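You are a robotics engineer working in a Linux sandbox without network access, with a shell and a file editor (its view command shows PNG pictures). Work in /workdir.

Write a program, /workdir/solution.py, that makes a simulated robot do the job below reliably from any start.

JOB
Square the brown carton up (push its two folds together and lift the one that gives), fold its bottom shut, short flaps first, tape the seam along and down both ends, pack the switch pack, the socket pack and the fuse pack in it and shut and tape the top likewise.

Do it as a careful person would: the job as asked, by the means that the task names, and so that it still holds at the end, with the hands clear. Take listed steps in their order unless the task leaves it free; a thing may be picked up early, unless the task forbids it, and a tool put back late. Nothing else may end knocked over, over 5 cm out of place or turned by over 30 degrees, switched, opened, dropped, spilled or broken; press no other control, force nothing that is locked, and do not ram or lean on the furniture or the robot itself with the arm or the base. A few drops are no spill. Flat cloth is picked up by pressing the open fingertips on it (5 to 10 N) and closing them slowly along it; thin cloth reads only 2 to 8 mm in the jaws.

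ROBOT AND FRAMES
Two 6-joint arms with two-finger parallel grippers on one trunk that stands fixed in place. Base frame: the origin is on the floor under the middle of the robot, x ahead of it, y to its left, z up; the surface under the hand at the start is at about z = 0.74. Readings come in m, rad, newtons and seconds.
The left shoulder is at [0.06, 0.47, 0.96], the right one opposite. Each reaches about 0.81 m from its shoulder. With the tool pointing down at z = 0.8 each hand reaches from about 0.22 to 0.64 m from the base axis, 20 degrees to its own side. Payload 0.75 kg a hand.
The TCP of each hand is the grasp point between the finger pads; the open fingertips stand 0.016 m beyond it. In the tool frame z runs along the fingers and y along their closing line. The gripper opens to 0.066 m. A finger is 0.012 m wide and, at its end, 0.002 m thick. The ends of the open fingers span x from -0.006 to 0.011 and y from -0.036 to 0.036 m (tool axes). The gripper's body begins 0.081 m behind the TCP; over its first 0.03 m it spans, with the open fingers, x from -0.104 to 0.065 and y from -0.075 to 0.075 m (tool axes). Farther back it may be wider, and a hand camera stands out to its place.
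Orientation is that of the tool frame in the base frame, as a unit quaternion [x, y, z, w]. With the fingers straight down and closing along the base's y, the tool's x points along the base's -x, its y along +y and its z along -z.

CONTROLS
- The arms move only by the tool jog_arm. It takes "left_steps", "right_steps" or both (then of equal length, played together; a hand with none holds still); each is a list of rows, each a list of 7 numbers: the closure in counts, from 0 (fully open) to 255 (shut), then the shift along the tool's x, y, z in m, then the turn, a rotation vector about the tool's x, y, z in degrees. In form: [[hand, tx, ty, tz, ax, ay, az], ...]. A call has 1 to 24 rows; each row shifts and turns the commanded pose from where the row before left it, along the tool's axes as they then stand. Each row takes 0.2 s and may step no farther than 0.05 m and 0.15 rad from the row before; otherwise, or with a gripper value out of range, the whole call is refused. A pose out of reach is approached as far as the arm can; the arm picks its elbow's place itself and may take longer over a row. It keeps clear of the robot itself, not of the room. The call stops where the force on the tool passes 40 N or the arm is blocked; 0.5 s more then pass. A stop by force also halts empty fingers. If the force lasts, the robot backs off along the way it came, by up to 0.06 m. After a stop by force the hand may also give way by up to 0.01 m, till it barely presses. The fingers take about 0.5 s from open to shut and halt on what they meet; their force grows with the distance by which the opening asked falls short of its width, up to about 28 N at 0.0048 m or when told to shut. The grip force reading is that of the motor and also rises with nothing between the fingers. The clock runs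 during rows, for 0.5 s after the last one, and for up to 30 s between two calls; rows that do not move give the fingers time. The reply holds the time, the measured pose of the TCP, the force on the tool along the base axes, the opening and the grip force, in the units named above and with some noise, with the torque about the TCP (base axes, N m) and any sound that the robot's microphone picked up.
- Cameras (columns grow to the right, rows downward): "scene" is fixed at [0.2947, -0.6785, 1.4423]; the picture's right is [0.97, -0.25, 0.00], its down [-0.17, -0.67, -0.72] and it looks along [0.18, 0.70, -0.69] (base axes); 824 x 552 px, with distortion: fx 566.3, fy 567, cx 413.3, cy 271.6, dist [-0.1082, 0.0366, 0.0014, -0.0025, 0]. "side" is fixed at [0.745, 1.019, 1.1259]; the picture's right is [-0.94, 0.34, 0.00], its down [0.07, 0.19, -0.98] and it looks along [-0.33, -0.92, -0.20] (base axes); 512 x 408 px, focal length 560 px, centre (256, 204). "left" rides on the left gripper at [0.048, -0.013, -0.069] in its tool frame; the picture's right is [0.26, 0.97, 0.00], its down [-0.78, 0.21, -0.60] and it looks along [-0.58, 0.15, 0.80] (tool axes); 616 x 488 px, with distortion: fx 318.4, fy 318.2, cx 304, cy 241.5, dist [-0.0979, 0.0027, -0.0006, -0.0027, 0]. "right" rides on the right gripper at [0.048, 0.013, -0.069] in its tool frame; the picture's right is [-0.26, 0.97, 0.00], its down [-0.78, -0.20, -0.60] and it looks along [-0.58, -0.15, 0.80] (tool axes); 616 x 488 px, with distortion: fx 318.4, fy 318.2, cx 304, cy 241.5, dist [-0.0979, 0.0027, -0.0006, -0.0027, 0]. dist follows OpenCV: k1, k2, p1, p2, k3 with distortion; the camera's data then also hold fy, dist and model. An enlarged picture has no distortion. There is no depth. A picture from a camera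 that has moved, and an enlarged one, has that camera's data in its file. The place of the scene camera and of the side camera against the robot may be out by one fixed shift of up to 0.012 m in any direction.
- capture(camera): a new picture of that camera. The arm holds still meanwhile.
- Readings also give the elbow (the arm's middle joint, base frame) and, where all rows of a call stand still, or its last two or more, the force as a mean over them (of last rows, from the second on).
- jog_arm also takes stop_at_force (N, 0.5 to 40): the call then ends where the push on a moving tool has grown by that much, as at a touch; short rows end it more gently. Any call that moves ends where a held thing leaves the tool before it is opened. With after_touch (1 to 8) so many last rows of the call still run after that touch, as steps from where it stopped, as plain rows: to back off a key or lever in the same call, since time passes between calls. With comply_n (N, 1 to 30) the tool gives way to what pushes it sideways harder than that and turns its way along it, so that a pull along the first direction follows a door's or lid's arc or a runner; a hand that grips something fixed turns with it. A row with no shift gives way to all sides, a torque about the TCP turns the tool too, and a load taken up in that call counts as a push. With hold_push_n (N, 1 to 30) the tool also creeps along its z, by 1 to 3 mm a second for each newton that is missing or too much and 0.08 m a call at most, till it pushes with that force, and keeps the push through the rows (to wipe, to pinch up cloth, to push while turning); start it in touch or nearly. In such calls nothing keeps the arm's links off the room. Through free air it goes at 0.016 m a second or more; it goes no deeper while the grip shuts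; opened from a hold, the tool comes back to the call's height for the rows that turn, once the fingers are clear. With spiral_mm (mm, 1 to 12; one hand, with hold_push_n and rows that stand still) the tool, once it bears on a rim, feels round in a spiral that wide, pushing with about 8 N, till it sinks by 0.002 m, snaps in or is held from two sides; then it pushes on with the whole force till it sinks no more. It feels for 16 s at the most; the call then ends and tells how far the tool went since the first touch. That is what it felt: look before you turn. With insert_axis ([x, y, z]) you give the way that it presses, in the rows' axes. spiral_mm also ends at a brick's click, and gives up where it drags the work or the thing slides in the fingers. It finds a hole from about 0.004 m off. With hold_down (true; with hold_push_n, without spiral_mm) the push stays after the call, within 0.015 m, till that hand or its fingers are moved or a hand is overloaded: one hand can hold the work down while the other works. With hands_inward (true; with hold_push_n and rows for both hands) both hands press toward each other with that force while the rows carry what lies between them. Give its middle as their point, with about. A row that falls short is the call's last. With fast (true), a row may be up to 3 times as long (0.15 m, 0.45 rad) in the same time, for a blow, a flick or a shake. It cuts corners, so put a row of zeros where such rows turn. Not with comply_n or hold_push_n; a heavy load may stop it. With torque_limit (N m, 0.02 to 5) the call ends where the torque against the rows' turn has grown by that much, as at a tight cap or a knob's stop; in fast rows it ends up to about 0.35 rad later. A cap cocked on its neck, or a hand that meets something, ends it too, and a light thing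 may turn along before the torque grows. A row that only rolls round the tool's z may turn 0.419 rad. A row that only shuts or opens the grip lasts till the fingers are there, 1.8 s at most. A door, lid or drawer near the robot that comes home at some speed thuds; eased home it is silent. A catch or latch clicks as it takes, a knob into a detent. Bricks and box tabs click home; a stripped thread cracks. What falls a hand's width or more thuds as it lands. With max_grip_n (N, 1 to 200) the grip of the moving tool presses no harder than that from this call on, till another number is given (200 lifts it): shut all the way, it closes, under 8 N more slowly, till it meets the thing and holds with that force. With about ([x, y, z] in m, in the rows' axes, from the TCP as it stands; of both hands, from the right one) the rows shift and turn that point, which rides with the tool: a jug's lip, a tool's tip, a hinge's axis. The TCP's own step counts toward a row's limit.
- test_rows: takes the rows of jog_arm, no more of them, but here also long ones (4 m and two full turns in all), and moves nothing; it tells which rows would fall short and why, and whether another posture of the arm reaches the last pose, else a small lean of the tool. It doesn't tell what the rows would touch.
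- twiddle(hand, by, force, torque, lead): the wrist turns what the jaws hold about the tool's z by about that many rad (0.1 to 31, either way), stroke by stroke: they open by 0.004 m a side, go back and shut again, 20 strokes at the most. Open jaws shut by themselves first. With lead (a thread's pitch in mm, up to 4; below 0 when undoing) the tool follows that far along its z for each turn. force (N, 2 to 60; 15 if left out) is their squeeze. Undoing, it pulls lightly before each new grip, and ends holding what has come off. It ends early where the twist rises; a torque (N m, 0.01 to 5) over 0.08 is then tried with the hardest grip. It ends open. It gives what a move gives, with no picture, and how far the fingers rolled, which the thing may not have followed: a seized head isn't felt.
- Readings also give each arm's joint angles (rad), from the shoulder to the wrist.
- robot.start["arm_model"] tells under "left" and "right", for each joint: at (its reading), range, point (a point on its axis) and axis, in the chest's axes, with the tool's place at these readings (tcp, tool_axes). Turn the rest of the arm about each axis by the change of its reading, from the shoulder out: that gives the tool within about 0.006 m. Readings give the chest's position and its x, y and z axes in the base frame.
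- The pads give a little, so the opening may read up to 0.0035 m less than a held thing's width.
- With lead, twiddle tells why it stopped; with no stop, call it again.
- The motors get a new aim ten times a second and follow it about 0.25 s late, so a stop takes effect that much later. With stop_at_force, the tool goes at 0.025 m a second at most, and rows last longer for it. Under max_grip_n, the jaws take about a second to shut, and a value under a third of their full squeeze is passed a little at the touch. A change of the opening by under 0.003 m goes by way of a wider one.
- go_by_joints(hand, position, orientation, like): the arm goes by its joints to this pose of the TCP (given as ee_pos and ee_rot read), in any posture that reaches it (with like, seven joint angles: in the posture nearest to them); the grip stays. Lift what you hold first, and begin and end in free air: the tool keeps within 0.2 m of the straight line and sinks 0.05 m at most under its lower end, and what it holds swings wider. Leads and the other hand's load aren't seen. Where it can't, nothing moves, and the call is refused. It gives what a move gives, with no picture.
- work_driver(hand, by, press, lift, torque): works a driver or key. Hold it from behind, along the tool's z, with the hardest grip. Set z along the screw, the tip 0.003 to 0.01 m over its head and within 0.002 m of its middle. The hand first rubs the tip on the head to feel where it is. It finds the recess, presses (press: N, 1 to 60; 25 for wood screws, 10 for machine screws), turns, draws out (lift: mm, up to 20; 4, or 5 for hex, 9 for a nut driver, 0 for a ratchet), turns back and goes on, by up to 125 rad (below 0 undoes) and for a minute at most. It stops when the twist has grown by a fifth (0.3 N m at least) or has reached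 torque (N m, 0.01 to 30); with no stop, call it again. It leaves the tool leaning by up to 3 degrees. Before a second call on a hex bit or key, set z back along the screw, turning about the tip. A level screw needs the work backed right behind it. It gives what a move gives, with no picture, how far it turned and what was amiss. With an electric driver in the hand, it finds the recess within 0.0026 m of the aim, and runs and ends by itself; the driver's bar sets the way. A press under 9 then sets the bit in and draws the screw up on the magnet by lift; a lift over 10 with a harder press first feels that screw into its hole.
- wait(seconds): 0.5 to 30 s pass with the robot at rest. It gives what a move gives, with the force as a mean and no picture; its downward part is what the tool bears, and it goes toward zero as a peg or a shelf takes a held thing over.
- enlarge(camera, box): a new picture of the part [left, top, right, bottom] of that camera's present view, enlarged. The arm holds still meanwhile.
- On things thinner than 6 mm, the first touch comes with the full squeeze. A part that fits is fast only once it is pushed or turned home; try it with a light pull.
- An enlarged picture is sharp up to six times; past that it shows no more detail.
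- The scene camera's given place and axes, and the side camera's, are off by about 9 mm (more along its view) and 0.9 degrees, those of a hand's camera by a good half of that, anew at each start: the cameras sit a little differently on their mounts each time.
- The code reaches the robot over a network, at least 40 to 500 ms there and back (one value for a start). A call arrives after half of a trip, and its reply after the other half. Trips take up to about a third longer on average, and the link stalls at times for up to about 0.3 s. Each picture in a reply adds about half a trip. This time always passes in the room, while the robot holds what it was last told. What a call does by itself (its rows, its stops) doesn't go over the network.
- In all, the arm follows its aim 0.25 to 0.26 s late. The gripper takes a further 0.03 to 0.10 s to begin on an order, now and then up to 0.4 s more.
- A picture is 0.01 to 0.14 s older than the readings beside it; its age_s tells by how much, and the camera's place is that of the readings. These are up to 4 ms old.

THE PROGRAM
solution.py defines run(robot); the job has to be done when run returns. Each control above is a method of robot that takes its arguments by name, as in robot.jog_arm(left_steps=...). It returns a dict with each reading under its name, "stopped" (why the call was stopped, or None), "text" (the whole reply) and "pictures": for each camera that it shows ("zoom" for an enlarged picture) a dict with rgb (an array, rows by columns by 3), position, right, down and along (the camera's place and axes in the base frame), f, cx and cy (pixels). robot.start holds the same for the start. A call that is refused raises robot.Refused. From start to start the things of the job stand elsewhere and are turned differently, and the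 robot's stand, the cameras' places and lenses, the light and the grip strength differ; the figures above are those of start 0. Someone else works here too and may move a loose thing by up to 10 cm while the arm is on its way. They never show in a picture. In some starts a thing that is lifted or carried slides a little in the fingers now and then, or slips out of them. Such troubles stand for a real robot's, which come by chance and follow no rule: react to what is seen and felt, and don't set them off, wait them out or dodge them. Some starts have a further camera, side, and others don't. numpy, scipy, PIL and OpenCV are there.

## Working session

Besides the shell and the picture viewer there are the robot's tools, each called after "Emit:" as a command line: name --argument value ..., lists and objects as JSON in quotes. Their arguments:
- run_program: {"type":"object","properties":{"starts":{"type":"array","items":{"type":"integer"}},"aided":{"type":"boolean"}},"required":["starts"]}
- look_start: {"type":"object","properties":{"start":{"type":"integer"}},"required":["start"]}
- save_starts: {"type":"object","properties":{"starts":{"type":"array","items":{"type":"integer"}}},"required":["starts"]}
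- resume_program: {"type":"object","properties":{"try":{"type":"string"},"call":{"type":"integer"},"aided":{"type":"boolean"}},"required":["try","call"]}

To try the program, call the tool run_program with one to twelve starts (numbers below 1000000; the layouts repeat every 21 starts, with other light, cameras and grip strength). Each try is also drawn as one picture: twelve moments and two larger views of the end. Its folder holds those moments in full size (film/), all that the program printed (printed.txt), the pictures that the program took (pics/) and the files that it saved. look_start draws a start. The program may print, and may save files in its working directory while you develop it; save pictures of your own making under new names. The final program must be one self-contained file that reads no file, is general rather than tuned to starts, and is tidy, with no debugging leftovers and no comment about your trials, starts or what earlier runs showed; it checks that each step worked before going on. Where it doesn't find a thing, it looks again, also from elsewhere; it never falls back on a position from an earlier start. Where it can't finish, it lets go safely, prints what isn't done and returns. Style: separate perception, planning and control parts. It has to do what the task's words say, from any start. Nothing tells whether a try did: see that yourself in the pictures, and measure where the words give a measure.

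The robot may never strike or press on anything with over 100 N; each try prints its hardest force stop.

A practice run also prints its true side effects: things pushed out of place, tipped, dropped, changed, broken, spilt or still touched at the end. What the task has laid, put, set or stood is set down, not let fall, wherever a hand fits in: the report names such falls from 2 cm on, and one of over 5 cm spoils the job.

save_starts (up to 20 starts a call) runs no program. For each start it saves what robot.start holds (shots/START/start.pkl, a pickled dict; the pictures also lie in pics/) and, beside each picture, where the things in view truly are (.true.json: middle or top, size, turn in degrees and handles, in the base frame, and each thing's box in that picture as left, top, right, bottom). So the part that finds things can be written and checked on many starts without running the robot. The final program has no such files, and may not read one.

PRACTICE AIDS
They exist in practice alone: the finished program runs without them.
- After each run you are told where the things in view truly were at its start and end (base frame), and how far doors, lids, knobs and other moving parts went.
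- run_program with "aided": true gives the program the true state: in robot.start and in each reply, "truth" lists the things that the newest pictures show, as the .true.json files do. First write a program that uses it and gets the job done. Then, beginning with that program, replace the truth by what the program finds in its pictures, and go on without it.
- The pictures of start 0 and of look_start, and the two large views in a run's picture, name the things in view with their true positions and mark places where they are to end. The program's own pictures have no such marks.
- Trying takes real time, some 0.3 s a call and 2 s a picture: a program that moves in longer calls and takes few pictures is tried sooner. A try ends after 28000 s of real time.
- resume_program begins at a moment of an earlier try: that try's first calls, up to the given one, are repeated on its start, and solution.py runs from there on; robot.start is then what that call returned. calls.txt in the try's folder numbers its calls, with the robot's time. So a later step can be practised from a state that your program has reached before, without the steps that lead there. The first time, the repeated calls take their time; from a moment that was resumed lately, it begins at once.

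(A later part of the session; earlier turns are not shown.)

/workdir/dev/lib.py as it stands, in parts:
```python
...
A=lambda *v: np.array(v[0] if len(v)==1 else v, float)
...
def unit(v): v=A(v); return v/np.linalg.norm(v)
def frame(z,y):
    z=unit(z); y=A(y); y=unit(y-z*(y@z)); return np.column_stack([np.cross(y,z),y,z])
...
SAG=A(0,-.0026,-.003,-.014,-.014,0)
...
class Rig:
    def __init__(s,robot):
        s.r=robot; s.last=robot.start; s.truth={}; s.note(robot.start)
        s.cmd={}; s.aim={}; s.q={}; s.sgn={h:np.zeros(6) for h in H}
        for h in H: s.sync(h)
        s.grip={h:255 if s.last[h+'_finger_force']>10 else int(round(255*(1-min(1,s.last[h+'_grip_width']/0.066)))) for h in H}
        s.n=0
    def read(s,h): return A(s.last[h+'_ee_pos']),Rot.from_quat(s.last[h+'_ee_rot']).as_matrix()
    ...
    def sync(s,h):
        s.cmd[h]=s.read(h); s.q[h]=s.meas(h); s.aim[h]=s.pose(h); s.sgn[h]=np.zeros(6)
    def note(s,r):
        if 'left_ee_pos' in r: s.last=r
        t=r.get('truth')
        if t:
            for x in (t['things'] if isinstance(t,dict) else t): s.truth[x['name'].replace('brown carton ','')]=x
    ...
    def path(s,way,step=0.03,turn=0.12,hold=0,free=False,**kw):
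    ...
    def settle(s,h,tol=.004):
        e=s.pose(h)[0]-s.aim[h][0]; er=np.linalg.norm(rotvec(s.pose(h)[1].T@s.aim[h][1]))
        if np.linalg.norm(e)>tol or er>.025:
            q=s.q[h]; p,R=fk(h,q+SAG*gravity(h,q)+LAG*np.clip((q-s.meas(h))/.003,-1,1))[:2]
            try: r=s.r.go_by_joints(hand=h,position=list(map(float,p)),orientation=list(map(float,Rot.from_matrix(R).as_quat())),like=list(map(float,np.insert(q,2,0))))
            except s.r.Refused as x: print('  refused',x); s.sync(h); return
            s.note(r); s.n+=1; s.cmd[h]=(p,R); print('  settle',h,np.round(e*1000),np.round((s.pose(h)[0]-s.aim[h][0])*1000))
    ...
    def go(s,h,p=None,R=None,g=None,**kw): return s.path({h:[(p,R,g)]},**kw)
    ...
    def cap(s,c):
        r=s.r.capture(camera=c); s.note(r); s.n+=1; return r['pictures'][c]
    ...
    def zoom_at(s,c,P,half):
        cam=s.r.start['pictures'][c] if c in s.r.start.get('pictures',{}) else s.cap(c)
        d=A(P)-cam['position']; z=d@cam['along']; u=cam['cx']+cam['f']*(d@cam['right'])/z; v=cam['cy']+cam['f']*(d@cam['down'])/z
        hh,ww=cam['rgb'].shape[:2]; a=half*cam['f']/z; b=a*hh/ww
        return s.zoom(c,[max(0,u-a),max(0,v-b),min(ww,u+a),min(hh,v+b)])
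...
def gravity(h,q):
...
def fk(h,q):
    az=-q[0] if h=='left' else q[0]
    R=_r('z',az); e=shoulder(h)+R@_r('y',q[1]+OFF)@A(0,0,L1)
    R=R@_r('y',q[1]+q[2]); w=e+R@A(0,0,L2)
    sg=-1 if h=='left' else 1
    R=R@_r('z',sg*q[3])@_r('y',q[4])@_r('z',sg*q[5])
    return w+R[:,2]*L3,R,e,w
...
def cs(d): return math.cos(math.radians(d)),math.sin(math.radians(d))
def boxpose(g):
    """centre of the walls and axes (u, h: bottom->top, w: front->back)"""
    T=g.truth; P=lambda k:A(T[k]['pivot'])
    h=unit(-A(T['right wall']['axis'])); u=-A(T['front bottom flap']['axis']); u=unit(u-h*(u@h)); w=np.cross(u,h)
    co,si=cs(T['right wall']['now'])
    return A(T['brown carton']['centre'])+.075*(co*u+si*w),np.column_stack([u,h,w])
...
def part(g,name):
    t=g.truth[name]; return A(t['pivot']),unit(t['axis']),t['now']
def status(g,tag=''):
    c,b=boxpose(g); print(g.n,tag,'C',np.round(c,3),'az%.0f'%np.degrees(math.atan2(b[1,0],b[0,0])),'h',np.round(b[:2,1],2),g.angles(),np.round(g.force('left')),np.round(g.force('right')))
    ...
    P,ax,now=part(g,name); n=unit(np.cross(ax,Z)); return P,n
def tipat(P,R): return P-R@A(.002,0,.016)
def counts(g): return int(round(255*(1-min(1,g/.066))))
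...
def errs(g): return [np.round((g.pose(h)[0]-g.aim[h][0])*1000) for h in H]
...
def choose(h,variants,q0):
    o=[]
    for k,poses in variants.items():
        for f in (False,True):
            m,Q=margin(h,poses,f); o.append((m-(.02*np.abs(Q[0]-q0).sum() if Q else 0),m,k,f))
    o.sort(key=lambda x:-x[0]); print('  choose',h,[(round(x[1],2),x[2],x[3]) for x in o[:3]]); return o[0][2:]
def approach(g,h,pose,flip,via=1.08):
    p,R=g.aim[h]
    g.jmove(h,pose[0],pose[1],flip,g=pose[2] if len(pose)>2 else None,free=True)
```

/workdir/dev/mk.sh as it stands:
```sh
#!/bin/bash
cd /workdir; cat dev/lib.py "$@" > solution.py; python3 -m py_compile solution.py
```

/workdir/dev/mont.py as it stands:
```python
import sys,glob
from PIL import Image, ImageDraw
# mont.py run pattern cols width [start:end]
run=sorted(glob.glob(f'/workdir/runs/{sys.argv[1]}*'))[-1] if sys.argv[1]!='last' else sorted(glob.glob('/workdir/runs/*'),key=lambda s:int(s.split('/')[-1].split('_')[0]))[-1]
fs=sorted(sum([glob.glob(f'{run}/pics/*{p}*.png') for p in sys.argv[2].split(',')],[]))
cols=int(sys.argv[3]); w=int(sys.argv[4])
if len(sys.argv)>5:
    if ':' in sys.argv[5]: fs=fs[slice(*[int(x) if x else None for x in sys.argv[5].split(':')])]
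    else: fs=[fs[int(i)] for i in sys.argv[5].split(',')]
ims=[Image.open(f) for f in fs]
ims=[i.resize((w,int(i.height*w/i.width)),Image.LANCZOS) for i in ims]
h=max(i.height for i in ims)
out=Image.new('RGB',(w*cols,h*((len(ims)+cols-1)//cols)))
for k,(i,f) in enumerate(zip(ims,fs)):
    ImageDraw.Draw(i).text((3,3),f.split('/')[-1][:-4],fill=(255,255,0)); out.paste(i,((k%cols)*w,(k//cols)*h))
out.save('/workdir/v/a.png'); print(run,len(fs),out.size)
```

```bash
cd /workdir; python3 - <<'E'
s=open('dev/lib.py').read()
s=s.replace("        for h in H: s.sync(h)\n        s.grip","        for h in H: s.sync(h); s.cmd[h]=fk(h,s.q[h]+SAG*gravity(h,s.q[h]))[:2]\n        s.grip")
s=s.replace("if np.linalg.norm(e)>tol or er>.025:","if np.linalg.norm(e)>tol or er>.025 or h not in s.known:\n            s.known.add(h)")
s=s.replace("s.n=0\n","s.n=0; s.known=set()\n")
s=s.replace("def tipat(P,R)","""def lean(*vs):
    return unit(-Z+sum(A(v)*math.tan(math.radians(a)) for v,a in vs))
def tipat(P,R)""")
open('dev/lib.py','w').write(s)
E
cat > dev/e24.py <<'E'
def run(robot):
    g=Rig(robot); g.cap('scene'); status(g)
    C,B=boxpose(g); u=B[:,0]; w=B[:,2]
    PN={'left':part(g,'back bottom flap')[0],'right':part(g,'front bottom flap')[0]}
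    d=unit((PN['right']-PN['left'])*A(1,1,0))
    def pose(h,sy,th,r,tilt,gr=255,off=.0035+.002):
        n=d if h=='left' else -d
        R=frame(lean((n,tilt)) if h=='right' else lean((n,tilt-25),(u,38)),sy*n)
        c,s=cs(th); tip=PN[h]+r*(c*Z+s*n)+off*(s*Z-c*n)
        return tipat(tip,R),R,gr
    SY={}
    K=[[(0,.11,30,255,.025)],[(0,.055,30,255,.02)],[(0,.055,30)],[(10,.055,30)],[(20,.055,30)],[(30,.055,30)],[(45,.052,32)],[(60,.05,35)],[(75,.045,38)],[(90,.045,40)],[(100,.045,40)],[(60,.05,35),(20,.1,30)]]
    for h in H:
        SY[h],f=choose(h,{sy:[pose(h,sy,*k) for ks in K for k in ks] for sy in(1,-1)},g.q[h])
        approach(g,h,pose(h,SY[h],*K[0][0]),f)
    for i,ks in enumerate(K[1:]):
        g.path({h:[pose(h,SY[h],*k) for k in ks] for h in H},step=.01,free=i==0); status(g,ks[-1][0]); print('    ',errs(g))
        if i in(4,8): g.zoom_at('scene',C+.05*Z,.22); g.zoom_at('side',C+.1*Z,.25)
    g.zoom_at('scene',C+.05*Z,.22)
E
dev/mk.sh dev/e24.py; tail -3 runs/038_start19/calls.txt
```

```text
87 161.9 s capture
88 162.4 s enlarge
89 163.8 s jog_arm
```

Emit:
resume_program --try "038_start19" --call 89 --aided true

```text
start 19: the program ran to its end; ended at 197 s after 26 calls; force stops 0; side effects: pk carton is still touched; pk carton front bottom is still touched; pk carton back bottom is still touched; picture: runs/039_start19/film.png
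truly, at the start (base frame, m): brown carton middle [0.363, -0.089, 0.742], turned -87.0 degrees; switch pack middle [0.452, 0.159, 0.757], turned -175.0 degrees; brown carton inside top [0.318, -0.091, 0.818], turned -87.0 degrees; socket pack middle [0.61, 0.132, 0.759], turned 118.0 degrees; fuse pack middle [0.63, -0.096, 0.757], turned 72.0 degrees; brown carton back wall middle [0.371, -0.238, 0.751], turned to 178.0 degrees (shut 90.0, open 0.0); brown carton right wall middle [0.373, -0.274, 0.744], turned to 2.0 degrees (shut 90.0, open 0.0); brown carton back bottom flap middle [0.282, -0.243, 0.751], turned to 0.0 degrees (shut 90.0, open 0.0); brown carton back top flap middle [0.46, -0.234, 0.751], turned to 0.0 degrees (shut 90.0, open 0.0); brown carton right bottom flap middle [0.288, -0.278, 0.744], turned to -0.0 degrees (shut 90.0, open 0.0); brown carton right top flap middle [0.458, -0.269, 0.744], turned to -0.0 degrees (shut 90.0, open 0.0); brown carton left wall middle [0.361, -0.054, 0.748], turned to 2.0 degrees (shut 90.0, open 0.0); brown carton front bottom flap middle [0.274, -0.094, 0.742], turned to 0.0 degrees (shut 90.0, open 0.0); brown carton front top flap middle [0.452, -0.084, 0.742], turned to 0.0 degrees (shut 90.0, open 0.0); brown carton left bottom flap middle [0.276, -0.058, 0.748], turned to 0.0 degrees (shut 90.0, open 0.0); brown carton left top flap middle [0.446, -0.049, 0.748], turned to 0.0 degrees (shut 90.0, open 0.0)
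truly, at the end (base frame, m): brown carton middle [0.353, -0.159, 0.955], turned -41.0 degrees; switch pack middle [0.452, 0.159, 0.757], turned -175.0 degrees; brown carton inside top [0.408, -0.097, 0.987], turned -41.0 degrees; socket pack middle [0.61, 0.132, 0.759], turned 118.0 degrees; fuse pack middle [0.63, -0.096, 0.757], turned 72.0 degrees; brown carton front bottom flap middle [0.365, -0.149, 1.043], turned to 1.4 degrees (shut 90.0, open 0.0); brown carton back bottom flap middle [0.461, -0.041, 1.019], turned to 9.3 degrees (shut 90.0, open 0.0); brown carton left bottom flap middle [0.353, -0.046, 1.006], turned to 67.1 degrees (shut 90.0, open 0.0); brown carton back wall middle [0.454, -0.045, 0.931], turned to 91.1 degrees (shut 90.0, open 0.0); brown carton right bottom flap middle [0.467, -0.145, 0.994], turned to 78.7 degrees (shut 90.0, open 0.0); brown carton left wall middle [0.319, -0.029, 0.947], turned to 88.9 degrees (shut 90.0, open 0.0); brown carton front top flap middle [0.342, -0.168, 0.868], turned to -1.4 degrees (shut 90.0, open 0.0); brown carton right wall middle [0.488, -0.175, 0.94], turned to 88.9 degrees (shut 90.0, open 0.0); brown carton left top flap middle [0.309, -0.038, 0.863], turned to 1.1 degrees (shut 90.0, open 0.0); brown carton back top flap middle [0.441, -0.055, 0.844], turned to 2.6 degrees (shut 90.0, open 0.0); brown carton right top flap middle [0.478, -0.184, 0.856], turned to -1.2 degrees (shut 90.0, open 0.0)
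truly, parts that move: brown carton back wall turns from 90 (shut) to 0 (open) degrees: 178 at the start, 90.8 to 178 on the way, 91.1 at the end; brown carton right wall turns from 90 (shut) to 0 (open) degrees: 2 at the start, 2 to 89.2 on the way, 88.9 at the end; brown carton back bottom flap turns from 90 (shut) to 0 (open) degrees: 0 at the start, -1.5 to 9.9 on the way, 9.3 at the end; brown carton back top flap turns from 90 (shut) to 0 (open) degrees: 0 at the start, 0 to 14.1 on the way, 2.6 at the end; brown carton right bottom flap turns from 90 (shut) to 0 (open) degrees: -0 at the start, -0 to 143.4 on the way, 78.7 at the end; brown carton right top flap turns from 90 (shut) to 0 (open) degrees: -0 at the start, -1.3 to -0 on the way, -1.2 at the end; brown carton left wall turns from 90 (shut) to 0 (open) degrees: 2 at the start, 2 to 89.2 on the way, 88.9 at the end; brown carton front bottom flap turns from 90 (shut) to 0 (open) degrees: 0 at the start, -1.5 to 5.1 on the way, 1.4 at the end
 ltf=1 rbf=78 rtf=-1 rw=87 [-4. 11. -6.] [-13.  -6.  -6.]
  choose left [(0.4, -1, False), (np.float64(-0.03), 1, False), (np.float64(-5.66), 1, True)]
  settle left [-1. -3. -4.] [-0. -1. -5.]
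  choose right [(0.4, -1, False), (0.4, 1, False), (np.float64(-0.0), 1, True)]
  settle right [ 4. -0. -1.] [1. 1. 1.]
6 0 C [ 0.384 -0.107  0.866] az-42 h [-0. -0.] bbf=-1 btf=1 fbf=-1 lbf=67 ltf=1 rbf=78 rtf=-1 rw=87 [ 1. -1.  3.] [-0.  2.  3.]
     [array([ 2., -0.,  1.]), array([ 0.,  1., -1.])]
7 0 C [ 0.383 -0.11   0.866] az-42 h [-0. -0.] bbf=1 btf=1 fbf=1 lbf=67 ltf=1 rbf=78 rtf=-1 rw=88 [-7. 12. -3.] [-6. -5. -2.]
     [array([4., 2., 2.]), array([-1., -0., -2.])]
8 10 C [ 0.387 -0.107  0.866] az-43 h [-0. -0.] bbf=6 btf=1 fbf=4 lbf=67 ltf=1 rbf=78 rtf=-1 rw=89 [-6. 12. -2.] [-7. -7.  0.]
     [array([11.,  7.,  2.]), array([-2., -2., -2.])]
9 20 C [ 0.393 -0.103  0.866] az-44 h [-0. -0.] bbf=9 btf=2 fbf=5 ftf=-1 lbf=67 ltf=1 rbf=78 rtf=-1 rw=89 [-4. 16. -0.] [-10. -11.   2.]
     [array([23., 16.,  4.]), array([-2., -3., -2.])]
10 30 C [ 0.4   -0.101  0.866] az-44 h [-0. -0.] bbf=9 btf=2 fbf=5 ftf=-2 lbf=67 ltf=1 rbf=78 rtf=-1 rw=89 [-3. 17.  1.] [-14. -14.   2.]
     [array([36., 24.,  7.]), array([-4., -6., -5.])]
15 45 C [ 0.408 -0.096  0.866] az-45 h [-0. -0.] bbf=9 btf=7 fbf=5 ftf=-6 lbf=67 ltf=1 rbf=78 rtf=-1 rw=89 [ 8.  8. 14.] [-10. -11.  11.]
     [array([52., 35., 17.]), array([-4., -7., -3.])]
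16 60 C [ 0.415 -0.093  0.866] az-46 h [-0. -0.] bbf=9 btf=11 fbf=5 ftf=-8 lbf=67 ltf=1 rbf=78 rtf=-1 rw=89 [ 8. 13. 17.] [-10. -12.  10.]
     [array([65., 42., 27.]), array([-6., -8., -7.])]
17 75 C [ 0.418 -0.092  0.866] az-47 h [-0. -0.] bbf=10 btf=12 fbf=5 ftf=-9 lbf=68 ltf=1 rbf=78 rtf=-1 rw=89 [10. 11. 23.] [-10. -12.   9.]
     [array([69., 42., 39.]), array([-6., -7., -8.])]
18 90 C [ 0.422 -0.091  0.865] az-47 h [-0.01 -0.  ] bbf=10 btf=14 fbf=1 ftf=-9 lbf=68 ltf=1 rbf=79 rtf=-1 rw=89 [10. 12. 28.] [-12. -12.  10.]
     [array([75., 44., 50.]), array([-7., -6., -8.])]
  STOP stopped in row 1 (left hand): the arm was blocked; the commanded pose is now the measured one
23 100 C [ 0.426 -0.09   0.865] az-48 h [-0.01 -0.01] bbf=8 btf=14 fbf=1 ftf=-4 lbf=67 ltf=1 rbf=78 rtf=-1 rw=89 [ 5. -4.  3.] [-1. -2.  4.]
     [array([0., 0., 0.]), array([0., 0., 0.])]
24 20 C [ 0.403 -0.103  0.943] az-41 h [-0.11 -0.09] bbf=9 btf=3 fbf=1 ftf=-1 lbf=67 ltf=1 rbf=79 rtf=-1 rw=89 [ 2. 19.  0.] [ -9.  -9. -12.]
     [array([54., 41., 28.]), array([-3., -8., -9.])]
```

```bash
cd /workdir; python3 dev/mont.py last zoom 3 560
```

```text
/workdir/runs/039_start19 5 (1680, 892)
```

View /workdir/v/a.png

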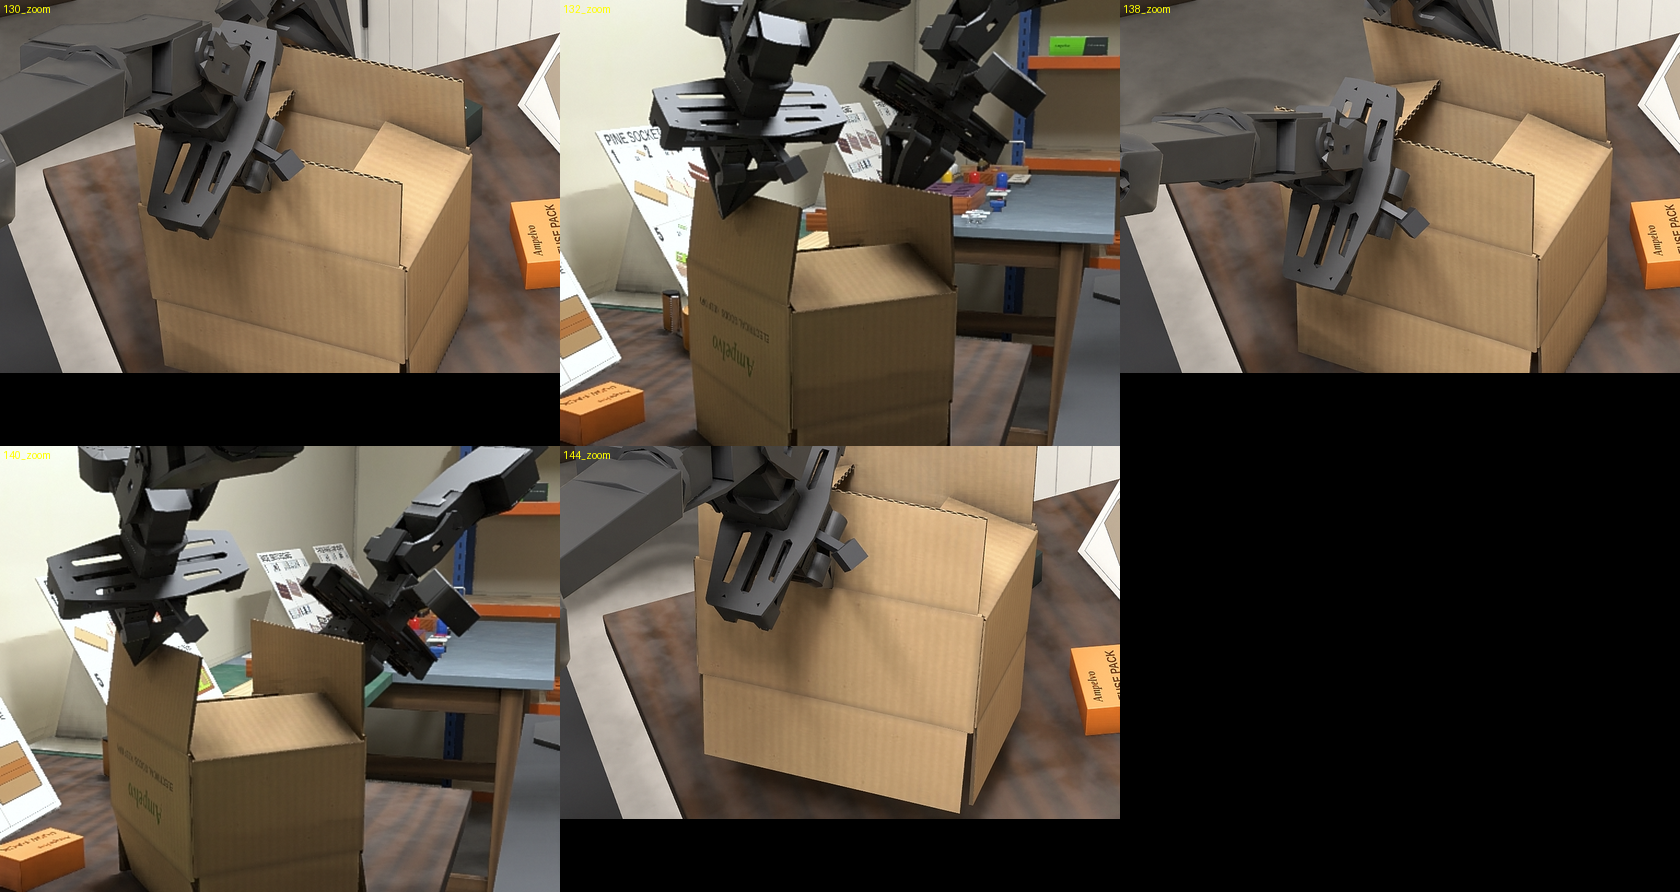

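```bash
cd /workdir
cat > dev/e25.py <<'E'
def run(robot):
    g=Rig(robot); g.cap('scene'); status(g)
    for k in ('left bottom flap','front bottom flap','left wall','back wall','brown carton'): print(k,g.truth[k].get('size'))
    g.go('left',g.aim['left'][0]+A(-.05,.15,0),free=True)
    h='right'
    for name in ('right','left'):
        C,B=boxpose(g); u=B[:,0]; n=u if name=='left' else -u
        P=part(g,name+' bottom flap')[0]
        def pose(sy,gap,depth,out=.005):
            R=frame(-Z,sy*n); return tipat(P+n*(gap/2-out)-depth*Z,R),R,counts(gap)
        K=[[(.045,-.09)],[(.045,-.04)],[(.045,0)],[(.045,.02)],[(.045,.04)],[(.03,.04)],[(.022,.04)],[(.016,.04)],[(.012,.04)],[(.045,.04)],[(.045,0),(.045,-.09)]]
        sy,f=choose(h,{sy:[pose(sy,*k) for ks in K for k in ks] for sy in(1,-1)},g.q[h])
        approach(g,h,pose(sy,*K[0][0]),f)
        for i,ks in enumerate(K[1:]):
            g.path({h:[pose(sy,*k) for k in ks]},step=.012,free=i==0,hold=2,max_grip_n=15); status(g,ks[-1]); print('    ',errs(g)[1],g.last['right_grip_width'],g.last['right_finger_force'])
            if i==7: g.zoom_at('scene',C+.05*Z,.22)
E
dev/mk.sh dev/e25.py
```

```text
(no output)
```

Emit:
resume_program --try "038_start19" --call 89 --aided true

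```text
start 19: the program ran to its end; ended at 214 s after 32 calls; force stops 0; side effects: none; picture: runs/040_start19/film.png
truly, at the start (base frame, m): brown carton middle [0.363, -0.089, 0.742], turned -87.0 degrees; switch pack middle [0.452, 0.159, 0.757], turned -175.0 degrees; brown carton inside top [0.318, -0.091, 0.818], turned -87.0 degrees; socket pack middle [0.61, 0.132, 0.759], turned 118.0 degrees; fuse pack middle [0.63, -0.096, 0.757], turned 72.0 degrees; brown carton back wall middle [0.371, -0.238, 0.751], turned to 178.0 degrees (shut 90.0, open 0.0); brown carton right wall middle [0.373, -0.274, 0.744], turned to 2.0 degrees (shut 90.0, open 0.0); brown carton back bottom flap middle [0.282, -0.243, 0.751], turned to 0.0 degrees (shut 90.0, open 0.0); brown carton back top flap middle [0.46, -0.234, 0.751], turned to 0.0 degrees (shut 90.0, open 0.0); brown carton right bottom flap middle [0.288, -0.278, 0.744], turned to -0.0 degrees (shut 90.0, open 0.0); brown carton right top flap middle [0.458, -0.269, 0.744], turned to -0.0 degrees (shut 90.0, open 0.0); brown carton left wall middle [0.361, -0.054, 0.748], turned to 2.0 degrees (shut 90.0, open 0.0); brown carton front bottom flap middle [0.274, -0.094, 0.742], turned to 0.0 degrees (shut 90.0, open 0.0); brown carton front top flap middle [0.452, -0.084, 0.742], turned to 0.0 degrees (shut 90.0, open 0.0); brown carton left bottom flap middle [0.276, -0.058, 0.748], turned to 0.0 degrees (shut 90.0, open 0.0); brown carton left top flap middle [0.446, -0.049, 0.748], turned to 0.0 degrees (shut 90.0, open 0.0)
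truly, at the end (base frame, m): brown carton middle [0.343, -0.171, 0.866], turned -38.0 degrees; switch pack middle [0.452, 0.159, 0.757], turned -175.0 degrees; brown carton inside top [0.391, -0.11, 0.911], turned -38.0 degrees; socket pack middle [0.61, 0.132, 0.759], turned 118.0 degrees; fuse pack middle [0.63, -0.096, 0.757], turned 72.0 degrees; brown carton left bottom flap middle [0.333, -0.066, 0.926], turned to 70.5 degrees (shut 90.0, open 0.0); brown carton front bottom flap middle [0.343, -0.171, 0.955], turned to -1.4 degrees (shut 90.0, open 0.0); brown carton back bottom flap middle [0.444, -0.053, 0.955], turned to -1.3 degrees (shut 90.0, open 0.0); brown carton left wall middle [0.305, -0.043, 0.866], turned to 87.6 degrees (shut 90.0, open 0.0); brown carton back wall middle [0.443, -0.054, 0.866], turned to 92.4 degrees (shut 90.0, open 0.0); brown carton right bottom flap middle [0.452, -0.157, 0.909], turned to 96.2 degrees (shut 90.0, open 0.0); brown carton left top flap middle [0.306, -0.043, 0.782], turned to 1.1 degrees (shut 90.0, open 0.0); brown carton right wall middle [0.481, -0.182, 0.866], turned to 87.6 degrees (shut 90.0, open 0.0); brown carton front top flap middle [0.343, -0.17, 0.778], turned to 0.5 degrees (shut 90.0, open 0.0); brown carton back top flap middle [0.443, -0.054, 0.778], turned to 0.7 degrees (shut 90.0, open 0.0); brown carton right top flap middle [0.481, -0.182, 0.782], turned to -1.2 degrees (shut 90.0, open 0.0)
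truly, parts that move: brown carton back wall turns from 90 (shut) to 0 (open) degrees: 178 at the start, 92 to 178 on the way, 92.4 at the end; brown carton right wall turns from 90 (shut) to 0 (open) degrees: 2 at the start, 2 to 88 on the way, 87.6 at the end; brown carton back bottom flap turns from 90 (shut) to 0 (open) degrees: 0 at the start, -1.4 to 0 on the way, -1.3 at the end; brown carton back top flap turns from 90 (shut) to 0 (open) degrees: 0 at the start, 0 to 11.5 on the way, 0.7 at the end; brown carton right bottom flap turns from 90 (shut) to 0 (open) degrees: -0 at the start, -0 to 165.9 on the way, 96.2 at the end; brown carton right top flap turns from 90 (shut) to 0 (open) degrees: -0 at the start, -1.2 to -0 on the way, -1.2 at the end; brown carton left wall turns from 90 (shut) to 0 (open) degrees: 2 at the start, 2 to 88 on the way, 87.6 at the end; brown carton front bottom flap turns from 90 (shut) to 0 (open) degrees: 0 at the start, -1.4 to 0 on the way, -1.4 at the end
he tool; the commanded pose is now the measured one
14 (0.012, 0.04) C [ 0.389 -0.114  0.867] az-39 h [-0. -0.] bbf=-1 btf=1 fbf=-1 lbf=66 ltf=1 rbf=162 rtf=-1 rw=87 [ 0. -2.  2.] [2. 2. 1.]
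     [0. 0. 0.] 0.0146 2.9
17 (0.045, 0.04) C [ 0.391 -0.116  0.866] az-39 h [-0. -0.] bbf=-1 btf=1 fbf=-1 ftf=1 lbf=66 ltf=1 rbf=125 rtf=-1 rw=87 [-0. -2.  1.] [11.  7.  0.]
     [ 5.  0. 11.] 0.0453 0.6
18 (0.045, -0.09) C [ 0.389 -0.116  0.866] az-39 h [-0. -0.] bbf=-1 btf=1 fbf=-1 ftf=1 lbf=66 ltf=1 rbf=108 rtf=-1 rw=87 [-1. -0.  1.] [-11.  -9.  -5.]
     [ 0. -1. 12.] 0.045 0.0
  choose right [(0.4, -1, False), (np.float64(0.05), 1, False), (np.float64(-0.04), 1, True)]
  settle right [-1.  1.  8.] [-1. -0.  1.]
21 (0.045, -0.04) C [ 0.389 -0.116  0.866] az-39 h [-0. -0.] bbf=-1 btf=1 fbf=-1 ftf=1 lbf=66 ltf=1 rbf=108 rtf=-1 rw=87 [0. 0. 0.] [1. 1. 4.]
     [-1. -0.  0.] 0.045 0.1
22 (0.045, 0) C [ 0.389 -0.118  0.866] az-40 h [-0. -0.] bbf=-1 btf=1 fbf=-1 ftf=1 lbf=91 ltf=1 rbf=97 rtf=-1 rw=87 [ 0. -0.  2.] [-3. -5.  2.]
     [-0. -1. -0.] 0.045 0.1
23 (0.045, 0.02) C [ 0.392 -0.112  0.867] az-40 h [ 0.01 -0.01] bbf=-1 btf=5 fbf=-1 ftf=-3 lbf=93 ltf=1 rbf=97 rtf=-1 rw=87 [-0. -2.  0.] [ 3.  3. 20.]
     [ 2.  5. 19.] 0.0454 0.1
24 (0.045, 0.04) C [ 0.391 -0.1    0.873] az-39 h [ 0.05 -0.05] bbf=-1 btf=12 fbf=-1 ftf=-9 lbf=99 ltf=1 rbf=97 rtf=-1 rw=87 [ 0. -1.  1.] [ 2.  9. 34.]
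     [-0. 18. 36.] 0.0455 0.8
25 (0.03, 0.04) C [ 0.39  -0.101  0.872] az-39 h [ 0.05 -0.05] bbf=-1 btf=10 fbf=-1 ftf=-8 lbf=100 ltf=1 rbf=97 rtf=-1 rw=87 [ 1. -1.  0.] [-1. -0. 27.]
     [-0. 15. 37.] 0.0313 2.9
26 (0.022, 0.04) C [ 0.391 -0.102  0.872] az-39 h [ 0.04 -0.04] bbf=-1 btf=10 fbf=-1 ftf=-8 lbf=100 ltf=1 rbf=96 rtf=-1 rw=87 [ 0. -0.  0.] [-4. -6. 27.]
     [ 1. 15. 37.] 0.0232 3.4
27 (0.016, 0.04) C [ 0.391 -0.103  0.871] az-39 h [ 0.04 -0.04] bbf=-1 btf=10 fbf=-1 ftf=-8 lbf=102 ltf=1 rbf=96 rtf=-1 rw=87 [1. 0. 1.] [-4. -5. 27.]
     [ 1. 14. 37.] 0.0174 4.6
28 (0.012, 0.04) C [ 0.392 -0.103  0.87 ] az-39 h [ 0.03 -0.03] bbf=-1 btf=10 fbf=-1 ftf=-8 lbf=104 ltf=1 rbf=96 rtf=-1 rw=87 [ 1. -1.  0.] [-5. -7. 27.]
     [ 2. 13. 37.] 0.0132 6.2
31 (0.045, 0.04) C [ 0.392 -0.111  0.866] az-39 h [-0. -0.] bbf=-1 btf=1 fbf=-1 lbf=126 ltf=1 rbf=96 rtf=-1 rw=87 [-0. -1.  1.] [1. 4. 4.]
     [-0.  3. 10.] 0.0456 1.0
32 (0.045, -0.09) C [ 0.392 -0.114  0.866] az-38 h [-0. -0.] bbf=-1 btf=1 fbf=-1 lbf=70 ltf=1 rbf=96 rtf=-1 rw=88 [-0. -1.  1.] [ -7. -12.  -5.]
     [-0. -0. -0.] 0.0452 0.0
```

```bash
cd /workdir; head -30 runs/040_start19/printed.txt | cut -c1-200; python3 dev/mont.py last zoom 2 700
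```

```text
1  C [ 0.384 -0.107  0.866] az-42 h [-0. -0.] bbf=-1 btf=1 fbf=-1 lbf=67 ltf=1 rbf=78 rtf=-1 rw=87 [-4. 11. -6.] [-13.  -6.  -6.]
left bottom flap None
front bottom flap None
left wall None
back wall None
brown carton [0.22, 0.101, 0.004]
  settle left [-0. -4. -1.] [-0. -0. -0.]
  choose right [(0.4, 1, False), (np.float64(0.1), -1, False), (np.float64(-0.04), -1, True)]
  settle right [ 3. -1. -5.] [ 0. -0. -2.]
  settle right [ 0. -0. -4.] [-0.  1. -2.]
7 (0.045, -0.04) C [ 0.384 -0.107  0.866] az-42 h [-0. -0.] bbf=-1 btf=1 fbf=-1 lbf=67 ltf=1 rbf=78 rtf=-1 rw=87 [ 2. -5.  2.] [-0. -0. -4.]
     [-0.  1. -2.] 0.045 0.0
8 (0.045, 0) C [ 0.384 -0.107  0.866] az-42 h [-0. -0.] bbf=-1 btf=1 fbf=-1 lbf=67 ltf=1 rbf=89 rtf=-1 rw=87 [ 2. -5.  2.] [1. 1. 5.]
     [-0.  1.  1.] 0.0452 0.3
9 (0.045, 0.02) C [ 0.384 -0.107  0.866] az-42 h [-0. -0.] bbf=-1 btf=1 fbf=-1 lbf=67 ltf=1 rbf=119 rtf=-1 rw=87 [ 2. -5.  2.] [-4. -4.  2.]
     [-0.  0.  1.] 0.0448 0.1
10 (0.045, 0.04) C [ 0.386 -0.109  0.866] az-42 h [-0. -0.] bbf=-1 btf=1 fbf=-1 lbf=67 ltf=1 rbf=135 rtf=-1 rw=87 [ 2. -4.  2.] [2. 2. 6.]
     [-0.  1.  3.] 0.0454 0.2
11 (0.03, 0.04) C [ 0.386 -0.113  0.866] az-40 h [-0. -0.] bbf=-1 btf=1 fbf=-1 ftf=1 lbf=67 ltf=1 rbf=146 rtf=-1 rw=88 [ 1. -5.  2.] [-10.  -5.  -0.]
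     [-0.  1.  2.] 0.029 3.3
  STOP stopped in row 3 (right hand): the held thing left the tool; the commanded pose is now the measured one
12 (0.022, 0.04) C [ 0.386 -0.115  0.868] az-40 h [-0.01  0.01] bbf=-1 btf=1 fbf=-1 ftf=1 lbf=67 ltf=1 rbf=151 rtf=-1 rw=88 [ 0. -2.  3.] [-6. -5.  2.]
     [0. 0. 0.] 0.0249 2.1
13 (0.016, 0.04) C [ 0.387 -0.114  0.866] az-39 h [-0. -0.] bbf=-1 btf=1 fbf=-1 ftf=1 lbf=66 ltf=1 rbf=160 rtf=-1 rw=87 [-0. -1.  1.] [ 4.  4. -0.]
     [1. 3. 2.] 0.0167 2.7
  STOP stopped in row 3 (right hand): the held thing left the tool; the commanded pose is now the measured one
14 (0.012, 0.04) C [ 0.389 -0.114  0.867] az-39 h [-0. -0.] bbf=-1 btf=1 fbf=-1 lbf=66 ltf=1 rbf=162 rtf=-1 rw=87 [ 0. -2.  2.] [2. 2. 1.]
     [0. 0. 0.] 0.0146 2.9
17 (0.045, 0.04) C [ 0.391 -0.116  0.866] az-39 h [-0. -0.] bbf=-1 btf=1 fbf=-1 ftf=1 lbf=66 ltf=1 rbf=125 rtf=-1 rw=87 [-0. -2.  1.] [11.  7.  0.]
     [ 5.  0. 11.] 0.0453 0.6
/workdir/runs/040_start19 2 (1400, 466)
```

View /workdir/v/a.png

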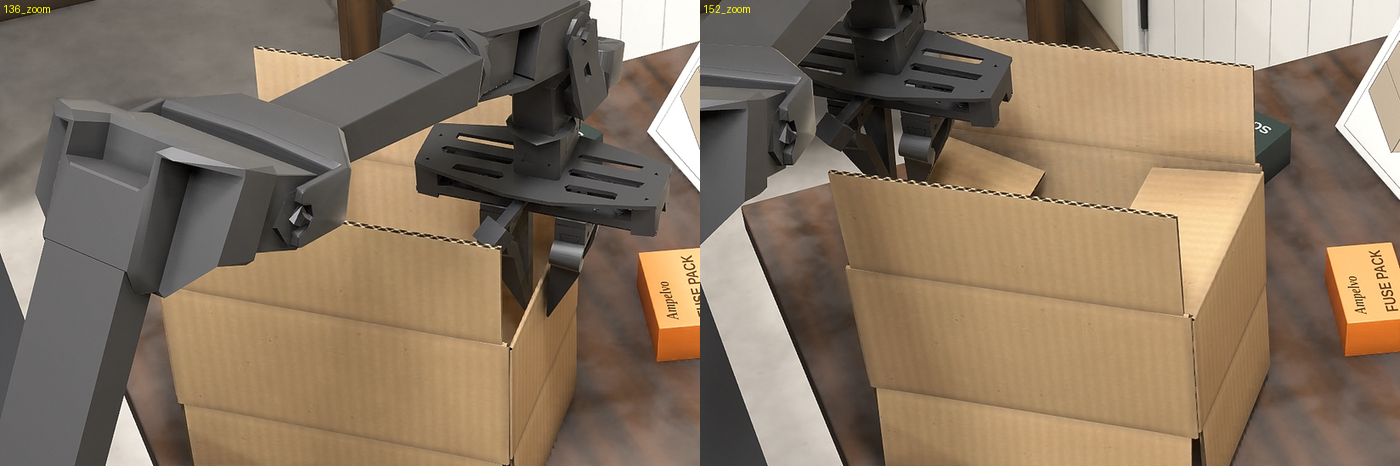

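```bash
cd /workdir
cat > dev/e26.py <<'E'
def run(robot):
    g=Rig(robot); g.cap('scene'); status(g)
    h='right'; name='left'
    C,B=boxpose(g); u=B[:,0]; n=u
    P=part(g,name+' bottom flap')[0]; sy=np.sign(g.pose(h)[1][:,1]@n)
    def pose(gap,depth,out=.012):
        R=frame(-Z,sy*n); return tipat(P+n*(gap/2-out)-depth*Z,R),R,counts(gap)
    def go(*k,**kw): g.path({h:[pose(*k)]},step=.012,hold=2,max_grip_n=15,**kw); status(g,k)
    go(.055,-.05,free=True); go(.055,.036); g.note(robot.wait(seconds=30)); status(g); go(.055,-.05)
    for i in range(3): go(.055,.036); go(.055,-.05)
    go(.055,.04); go(.035,.04); go(.055,.04); go(.055,-.05); g.note(robot.wait(seconds=30)); status(g)
    go(.055,.04); go(.026,.04); go(.055,.04); go(.055,-.09)
E
dev/mk.sh dev/e26.py; tail -1 runs/040_start19/calls.txt
```

```text
121 213.9 s jog_arm
```

Emit:
resume_program --try "040_start19" --call 121 --aided true

```text
start 19: the program ran to its end; ended at 320 s after 21 calls; force stops 0; side effects: none; picture: runs/041_start19/film.png
truly, at the start (base frame, m): brown carton middle [0.363, -0.089, 0.742], turned -87.0 degrees; switch pack middle [0.452, 0.159, 0.757], turned -175.0 degrees; brown carton inside top [0.318, -0.091, 0.818], turned -87.0 degrees; socket pack middle [0.61, 0.132, 0.759], turned 118.0 degrees; fuse pack middle [0.63, -0.096, 0.757], turned 72.0 degrees; brown carton back wall middle [0.371, -0.238, 0.751], turned to 178.0 degrees (shut 90.0, open 0.0); brown carton right wall middle [0.373, -0.274, 0.744], turned to 2.0 degrees (shut 90.0, open 0.0); brown carton back bottom flap middle [0.282, -0.243, 0.751], turned to 0.0 degrees (shut 90.0, open 0.0); brown carton back top flap middle [0.46, -0.234, 0.751], turned to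 0.0 degrees (shut 90.0, open 0.0); brown carton right bottom flap middle [0.288, -0.278, 0.744], turned to -0.0 degrees (shut 90.0, open 0.0); brown carton right top flap middle [0.458, -0.269, 0.744], turned to -0.0 degrees (shut 90.0, open 0.0); brown carton left wall middle [0.361, -0.054, 0.748], turned to 2.0 degrees (shut 90.0, open 0.0); brown carton front bottom flap middle [0.274, -0.094, 0.742], turned to 0.0 degrees (shut 90.0, open 0.0); brown carton front top flap middle [0.452, -0.084, 0.742], turned to 0.0 degrees (shut 90.0, open 0.0); brown carton left bottom flap middle [0.276, -0.058, 0.748], turned to 0.0 degrees (shut 90.0, open 0.0); brown carton left top flap middle [0.446, -0.049, 0.748], turned to 0.0 degrees (shut 90.0, open 0.0)
truly, at the end (base frame, m): brown carton middle [0.353, -0.168, 0.866], turned -36.0 degrees; switch pack middle [0.452, 0.159, 0.757], turned -175.0 degrees; brown carton inside top [0.398, -0.106, 0.911], turned -36.0 degrees; socket pack middle [0.61, 0.132, 0.759], turned 118.0 degrees; fuse pack middle [0.63, -0.096, 0.757], turned 72.0 degrees; brown carton left bottom flap middle [0.34, -0.065, 0.909], turned to 95.6 degrees (shut 90.0, open 0.0); brown carton front bottom flap middle [0.352, -0.169, 0.955], turned to -1.3 degrees (shut 90.0, open 0.0); brown carton back bottom flap middle [0.449, -0.047, 0.955], turned to -1.3 degrees (shut 90.0, open 0.0); brown carton left wall middle [0.311, -0.041, 0.866], turned to 87.8 degrees (shut 90.0, open 0.0); brown carton right bottom flap middle [0.461, -0.15, 0.909], turned to 95.7 degrees (shut 90.0, open 0.0); brown carton back wall middle [0.448, -0.048, 0.866], turned to 92.2 degrees (shut 90.0, open 0.0); brown carton left top flap middle [0.311, -0.042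, 0.782], turned to 1.0 degrees (shut 90.0, open 0.0); brown carton right wall middle [0.491, -0.174, 0.866], turned to 87.8 degrees (shut 90.0, open 0.0); brown carton front top flap middle [0.353, -0.168, 0.778], turned to -0.7 degrees (shut 90.0, open 0.0); brown carton back top flap middle [0.448, -0.049, 0.778], turned to 1.8 degrees (shut 90.0, open 0.0); brown carton right top flap middle [0.491, -0.175, 0.782], turned to -1.0 degrees (shut 90.0, open 0.0)
truly, parts that move: brown carton back wall turns from 90 (shut) to 0 (open) degrees: 178 at the start, 91.5 to 178 on the way, 92.2 at the end; brown carton right wall turns from 90 (shut) to 0 (open) degrees: 2 at the start, 2 to 88.5 on the way, 87.8 at the end; brown carton back bottom flap turns from 90 (shut) to 0 (open) degrees: 0 at the start, -1.4 to 0 on the way, -1.3 at the end; brown carton back top flap turns from 90 (shut) to 0 (open) degrees: 0 at the start, 0 to 10.1 on the way, 1.8 at the end; brown carton right bottom flap turns from 90 (shut) to 0 (open) degrees: -0 at the start, -0 to 166.1 on the way, 95.7 at the end; brown carton right top flap turns from 90 (shut) to 0 (open) degrees: -0 at the start, -1.2 to -0 on the way, -1 at the end; brown carton left wall turns from 90 (shut) to 0 (open) degrees: 2 at the start, 2 to 88.5 on the way, 87.8 at the end; brown carton front bottom flap turns from 90 (shut) to 0 (open) degrees: 0 at the start, -1.4 to 0 on the way, -1.3 at the end
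.866] az-37 h [-0. -0.] bbf=-1 fbf=-1 ftf=1 lbf=127 ltf=1 rbf=96 rtf=-1 rw=88 [ 0. -0.  0.] [0. 1. 4.]
4  C [ 0.402 -0.115  0.866] az-37 h [-0. -0.] bbf=-1 fbf=-1 ftf=1 lbf=130 ltf=1 rbf=96 rtf=-1 rw=88 [ 1.  0. -0.] [-1. -3.  2.]
5 (0.055, -0.05) C [ 0.398 -0.112  0.866] az-38 h [-0. -0.] bbf=-1 fbf=-1 ftf=1 lbf=96 ltf=1 rbf=96 rtf=-1 rw=88 [1. 0. 1.] [ 1.  1. -5.]
6 (0.055, 0.036) C [ 0.398 -0.112  0.866] az-38 h [-0. -0.] bbf=-1 fbf=-1 ftf=1 lbf=124 ltf=1 rbf=96 rtf=-1 rw=88 [0. 0. 0.] [1. 2. 5.]
7 (0.055, -0.05) C [ 0.397 -0.111  0.866] az-37 h [-0. -0.] bbf=-1 fbf=-1 ftf=1 lbf=96 ltf=1 rbf=96 rtf=-1 rw=88 [0. 1. 0.] [ 0. -0. -4.]
8 (0.055, 0.036) C [ 0.397 -0.111  0.866] az-37 h [-0. -0.] bbf=-1 fbf=-1 ftf=1 lbf=125 ltf=1 rbf=96 rtf=-1 rw=88 [ 0. -0.  0.] [-0. -2.  4.]
9 (0.055, -0.05) C [ 0.397 -0.111  0.866] az-37 h [-0. -0.] bbf=-1 fbf=-1 ftf=1 lbf=96 ltf=1 rbf=96 rtf=-1 rw=88 [0. 0. 0.] [-0.  0. -4.]
10 (0.055, 0.036) C [ 0.398 -0.111  0.866] az-37 h [-0. -0.] bbf=-1 fbf=-1 ftf=1 lbf=124 ltf=1 rbf=96 rtf=-1 rw=88 [ 0. -1. -0.] [1. 1. 4.]
11 (0.055, -0.05) C [ 0.397 -0.111  0.866] az-37 h [-0. -0.] bbf=-1 fbf=-1 ftf=1 lbf=96 ltf=1 rbf=96 rtf=-1 rw=87 [-0. -1.  0.] [-1. -0. -5.]
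12 (0.055, 0.04) C [ 0.397 -0.111  0.866] az-37 h [-0. -0.] bbf=-1 fbf=-1 ftf=1 lbf=126 ltf=1 rbf=96 rtf=-1 rw=87 [ 0. -0.  0.] [1. 2. 5.]
13 (0.035, 0.04) C [ 0.398 -0.109  0.866] az-36 h [-0. -0.] bbf=-1 fbf=-1 ftf=1 lbf=138 ltf=1 rbf=96 rtf=-1 rw=88 [-1. -1. -1.] [-5. -9.  0.]
14 (0.055, 0.04) C [ 0.399 -0.11   0.866] az-36 h [-0. -0.] bbf=-1 fbf=-1 ftf=1 lbf=127 ltf=1 rbf=96 rtf=-1 rw=88 [ 0. -1. -0.] [ 3.  8. -0.]
15 (0.055, -0.05) C [ 0.399 -0.11   0.866] az-36 h [-0. -0.] bbf=-1 fbf=-1 ftf=1 lbf=96 ltf=1 rbf=96 rtf=-1 rw=88 [0. 0. 0.] [-1. -2. -4.]
15  C [ 0.399 -0.11   0.866] az-36 h [-0. -0.] bbf=-1 fbf=-1 ftf=1 lbf=96 ltf=1 rbf=96 rtf=-1 rw=88 [-1.  1.  0.] [ 0.  1. -2.]
16 (0.055, 0.04) C [ 0.402 -0.096  0.871] az-36 h [ 0.04 -0.03] bbf=-1 btf=10 fbf=-1 ftf=-9 lbf=96 ltf=1 rbf=96 rtf=-1 rw=88 [ 0. -0. -0.] [ 4.  8. 32.]
17 (0.026, 0.04) C [ 0.389 -0.09   0.881] az-36 h [ 0.12 -0.09] bbf=-1 btf=7 fbf=-1 ftf=-6 lbf=104 ltf=1 rbf=96 rtf=-1 rw=88 [0. 0. 0.] [-4.  1. 25.]
18 (0.055, 0.04) C [ 0.392 -0.096  0.877] az-36 h [ 0.08 -0.07] bbf=-1 btf=6 fbf=-1 ftf=-4 lbf=100 ltf=1 rbf=96 rtf=-1 rw=88 [ 1. -0. -0.] [-1.  7. 24.]
19 (0.055, -0.09) C [ 0.399 -0.109  0.866] az-36 h [-0. -0.] bbf=-1 btf=2 fbf=-1 ftf=-1 lbf=96 ltf=1 rbf=96 rtf=-1 rw=88 [0. 1. 0.] [ -7. -11.  -5.]
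```

```bash
cd /workdir
cat > dev/e27.py <<'E'
def run(robot):
    g=Rig(robot); g.cap('scene'); status(g)
    C,B=boxpose(g); u=B[:,0]; w=B[:,2]
    PN={h:part(g,h+' bottom flap')[0] for h in H}
    d=unit((PN['right']-PN['left'])*A(1,1,0))
    def pose(h,sy,th,r,tilt,gr=255,off=.0035+.002):
        n=d if h=='left' else -d; co,si=cs(tilt); R=frame(-Z*co+n*si,sy*n)
        c,s=cs(th); tip=PN[h]+r*(c*Z+s*n)+off*(s*Z-c*n)
        return tipat(tip,R),R,gr
    SY={h:np.sign(g.pose(h)[1][:,1]@(d if h=='left' else -d)) for h in H}
    def go(ks,**kw): g.path({h:[pose(h,SY[h],*k) for k in ks] for h in H},step=.012,**kw); status(g,ks[-1][0])
    def wait(t): g.note(robot.wait(seconds=t)); status(g,'wait')
    go([(35,.06,22)],free=True)
    for th in (100,112,124):
        go([(60,.055,22),(90,.055,15),(th,.055,12)]); wait(30); go([(90,.055,15),(60,.055,22),(35,.06,22)]); wait(30); g.cap('left'); status(g)
E
dev/mk.sh dev/e27.py
```

```text
(no output)
```

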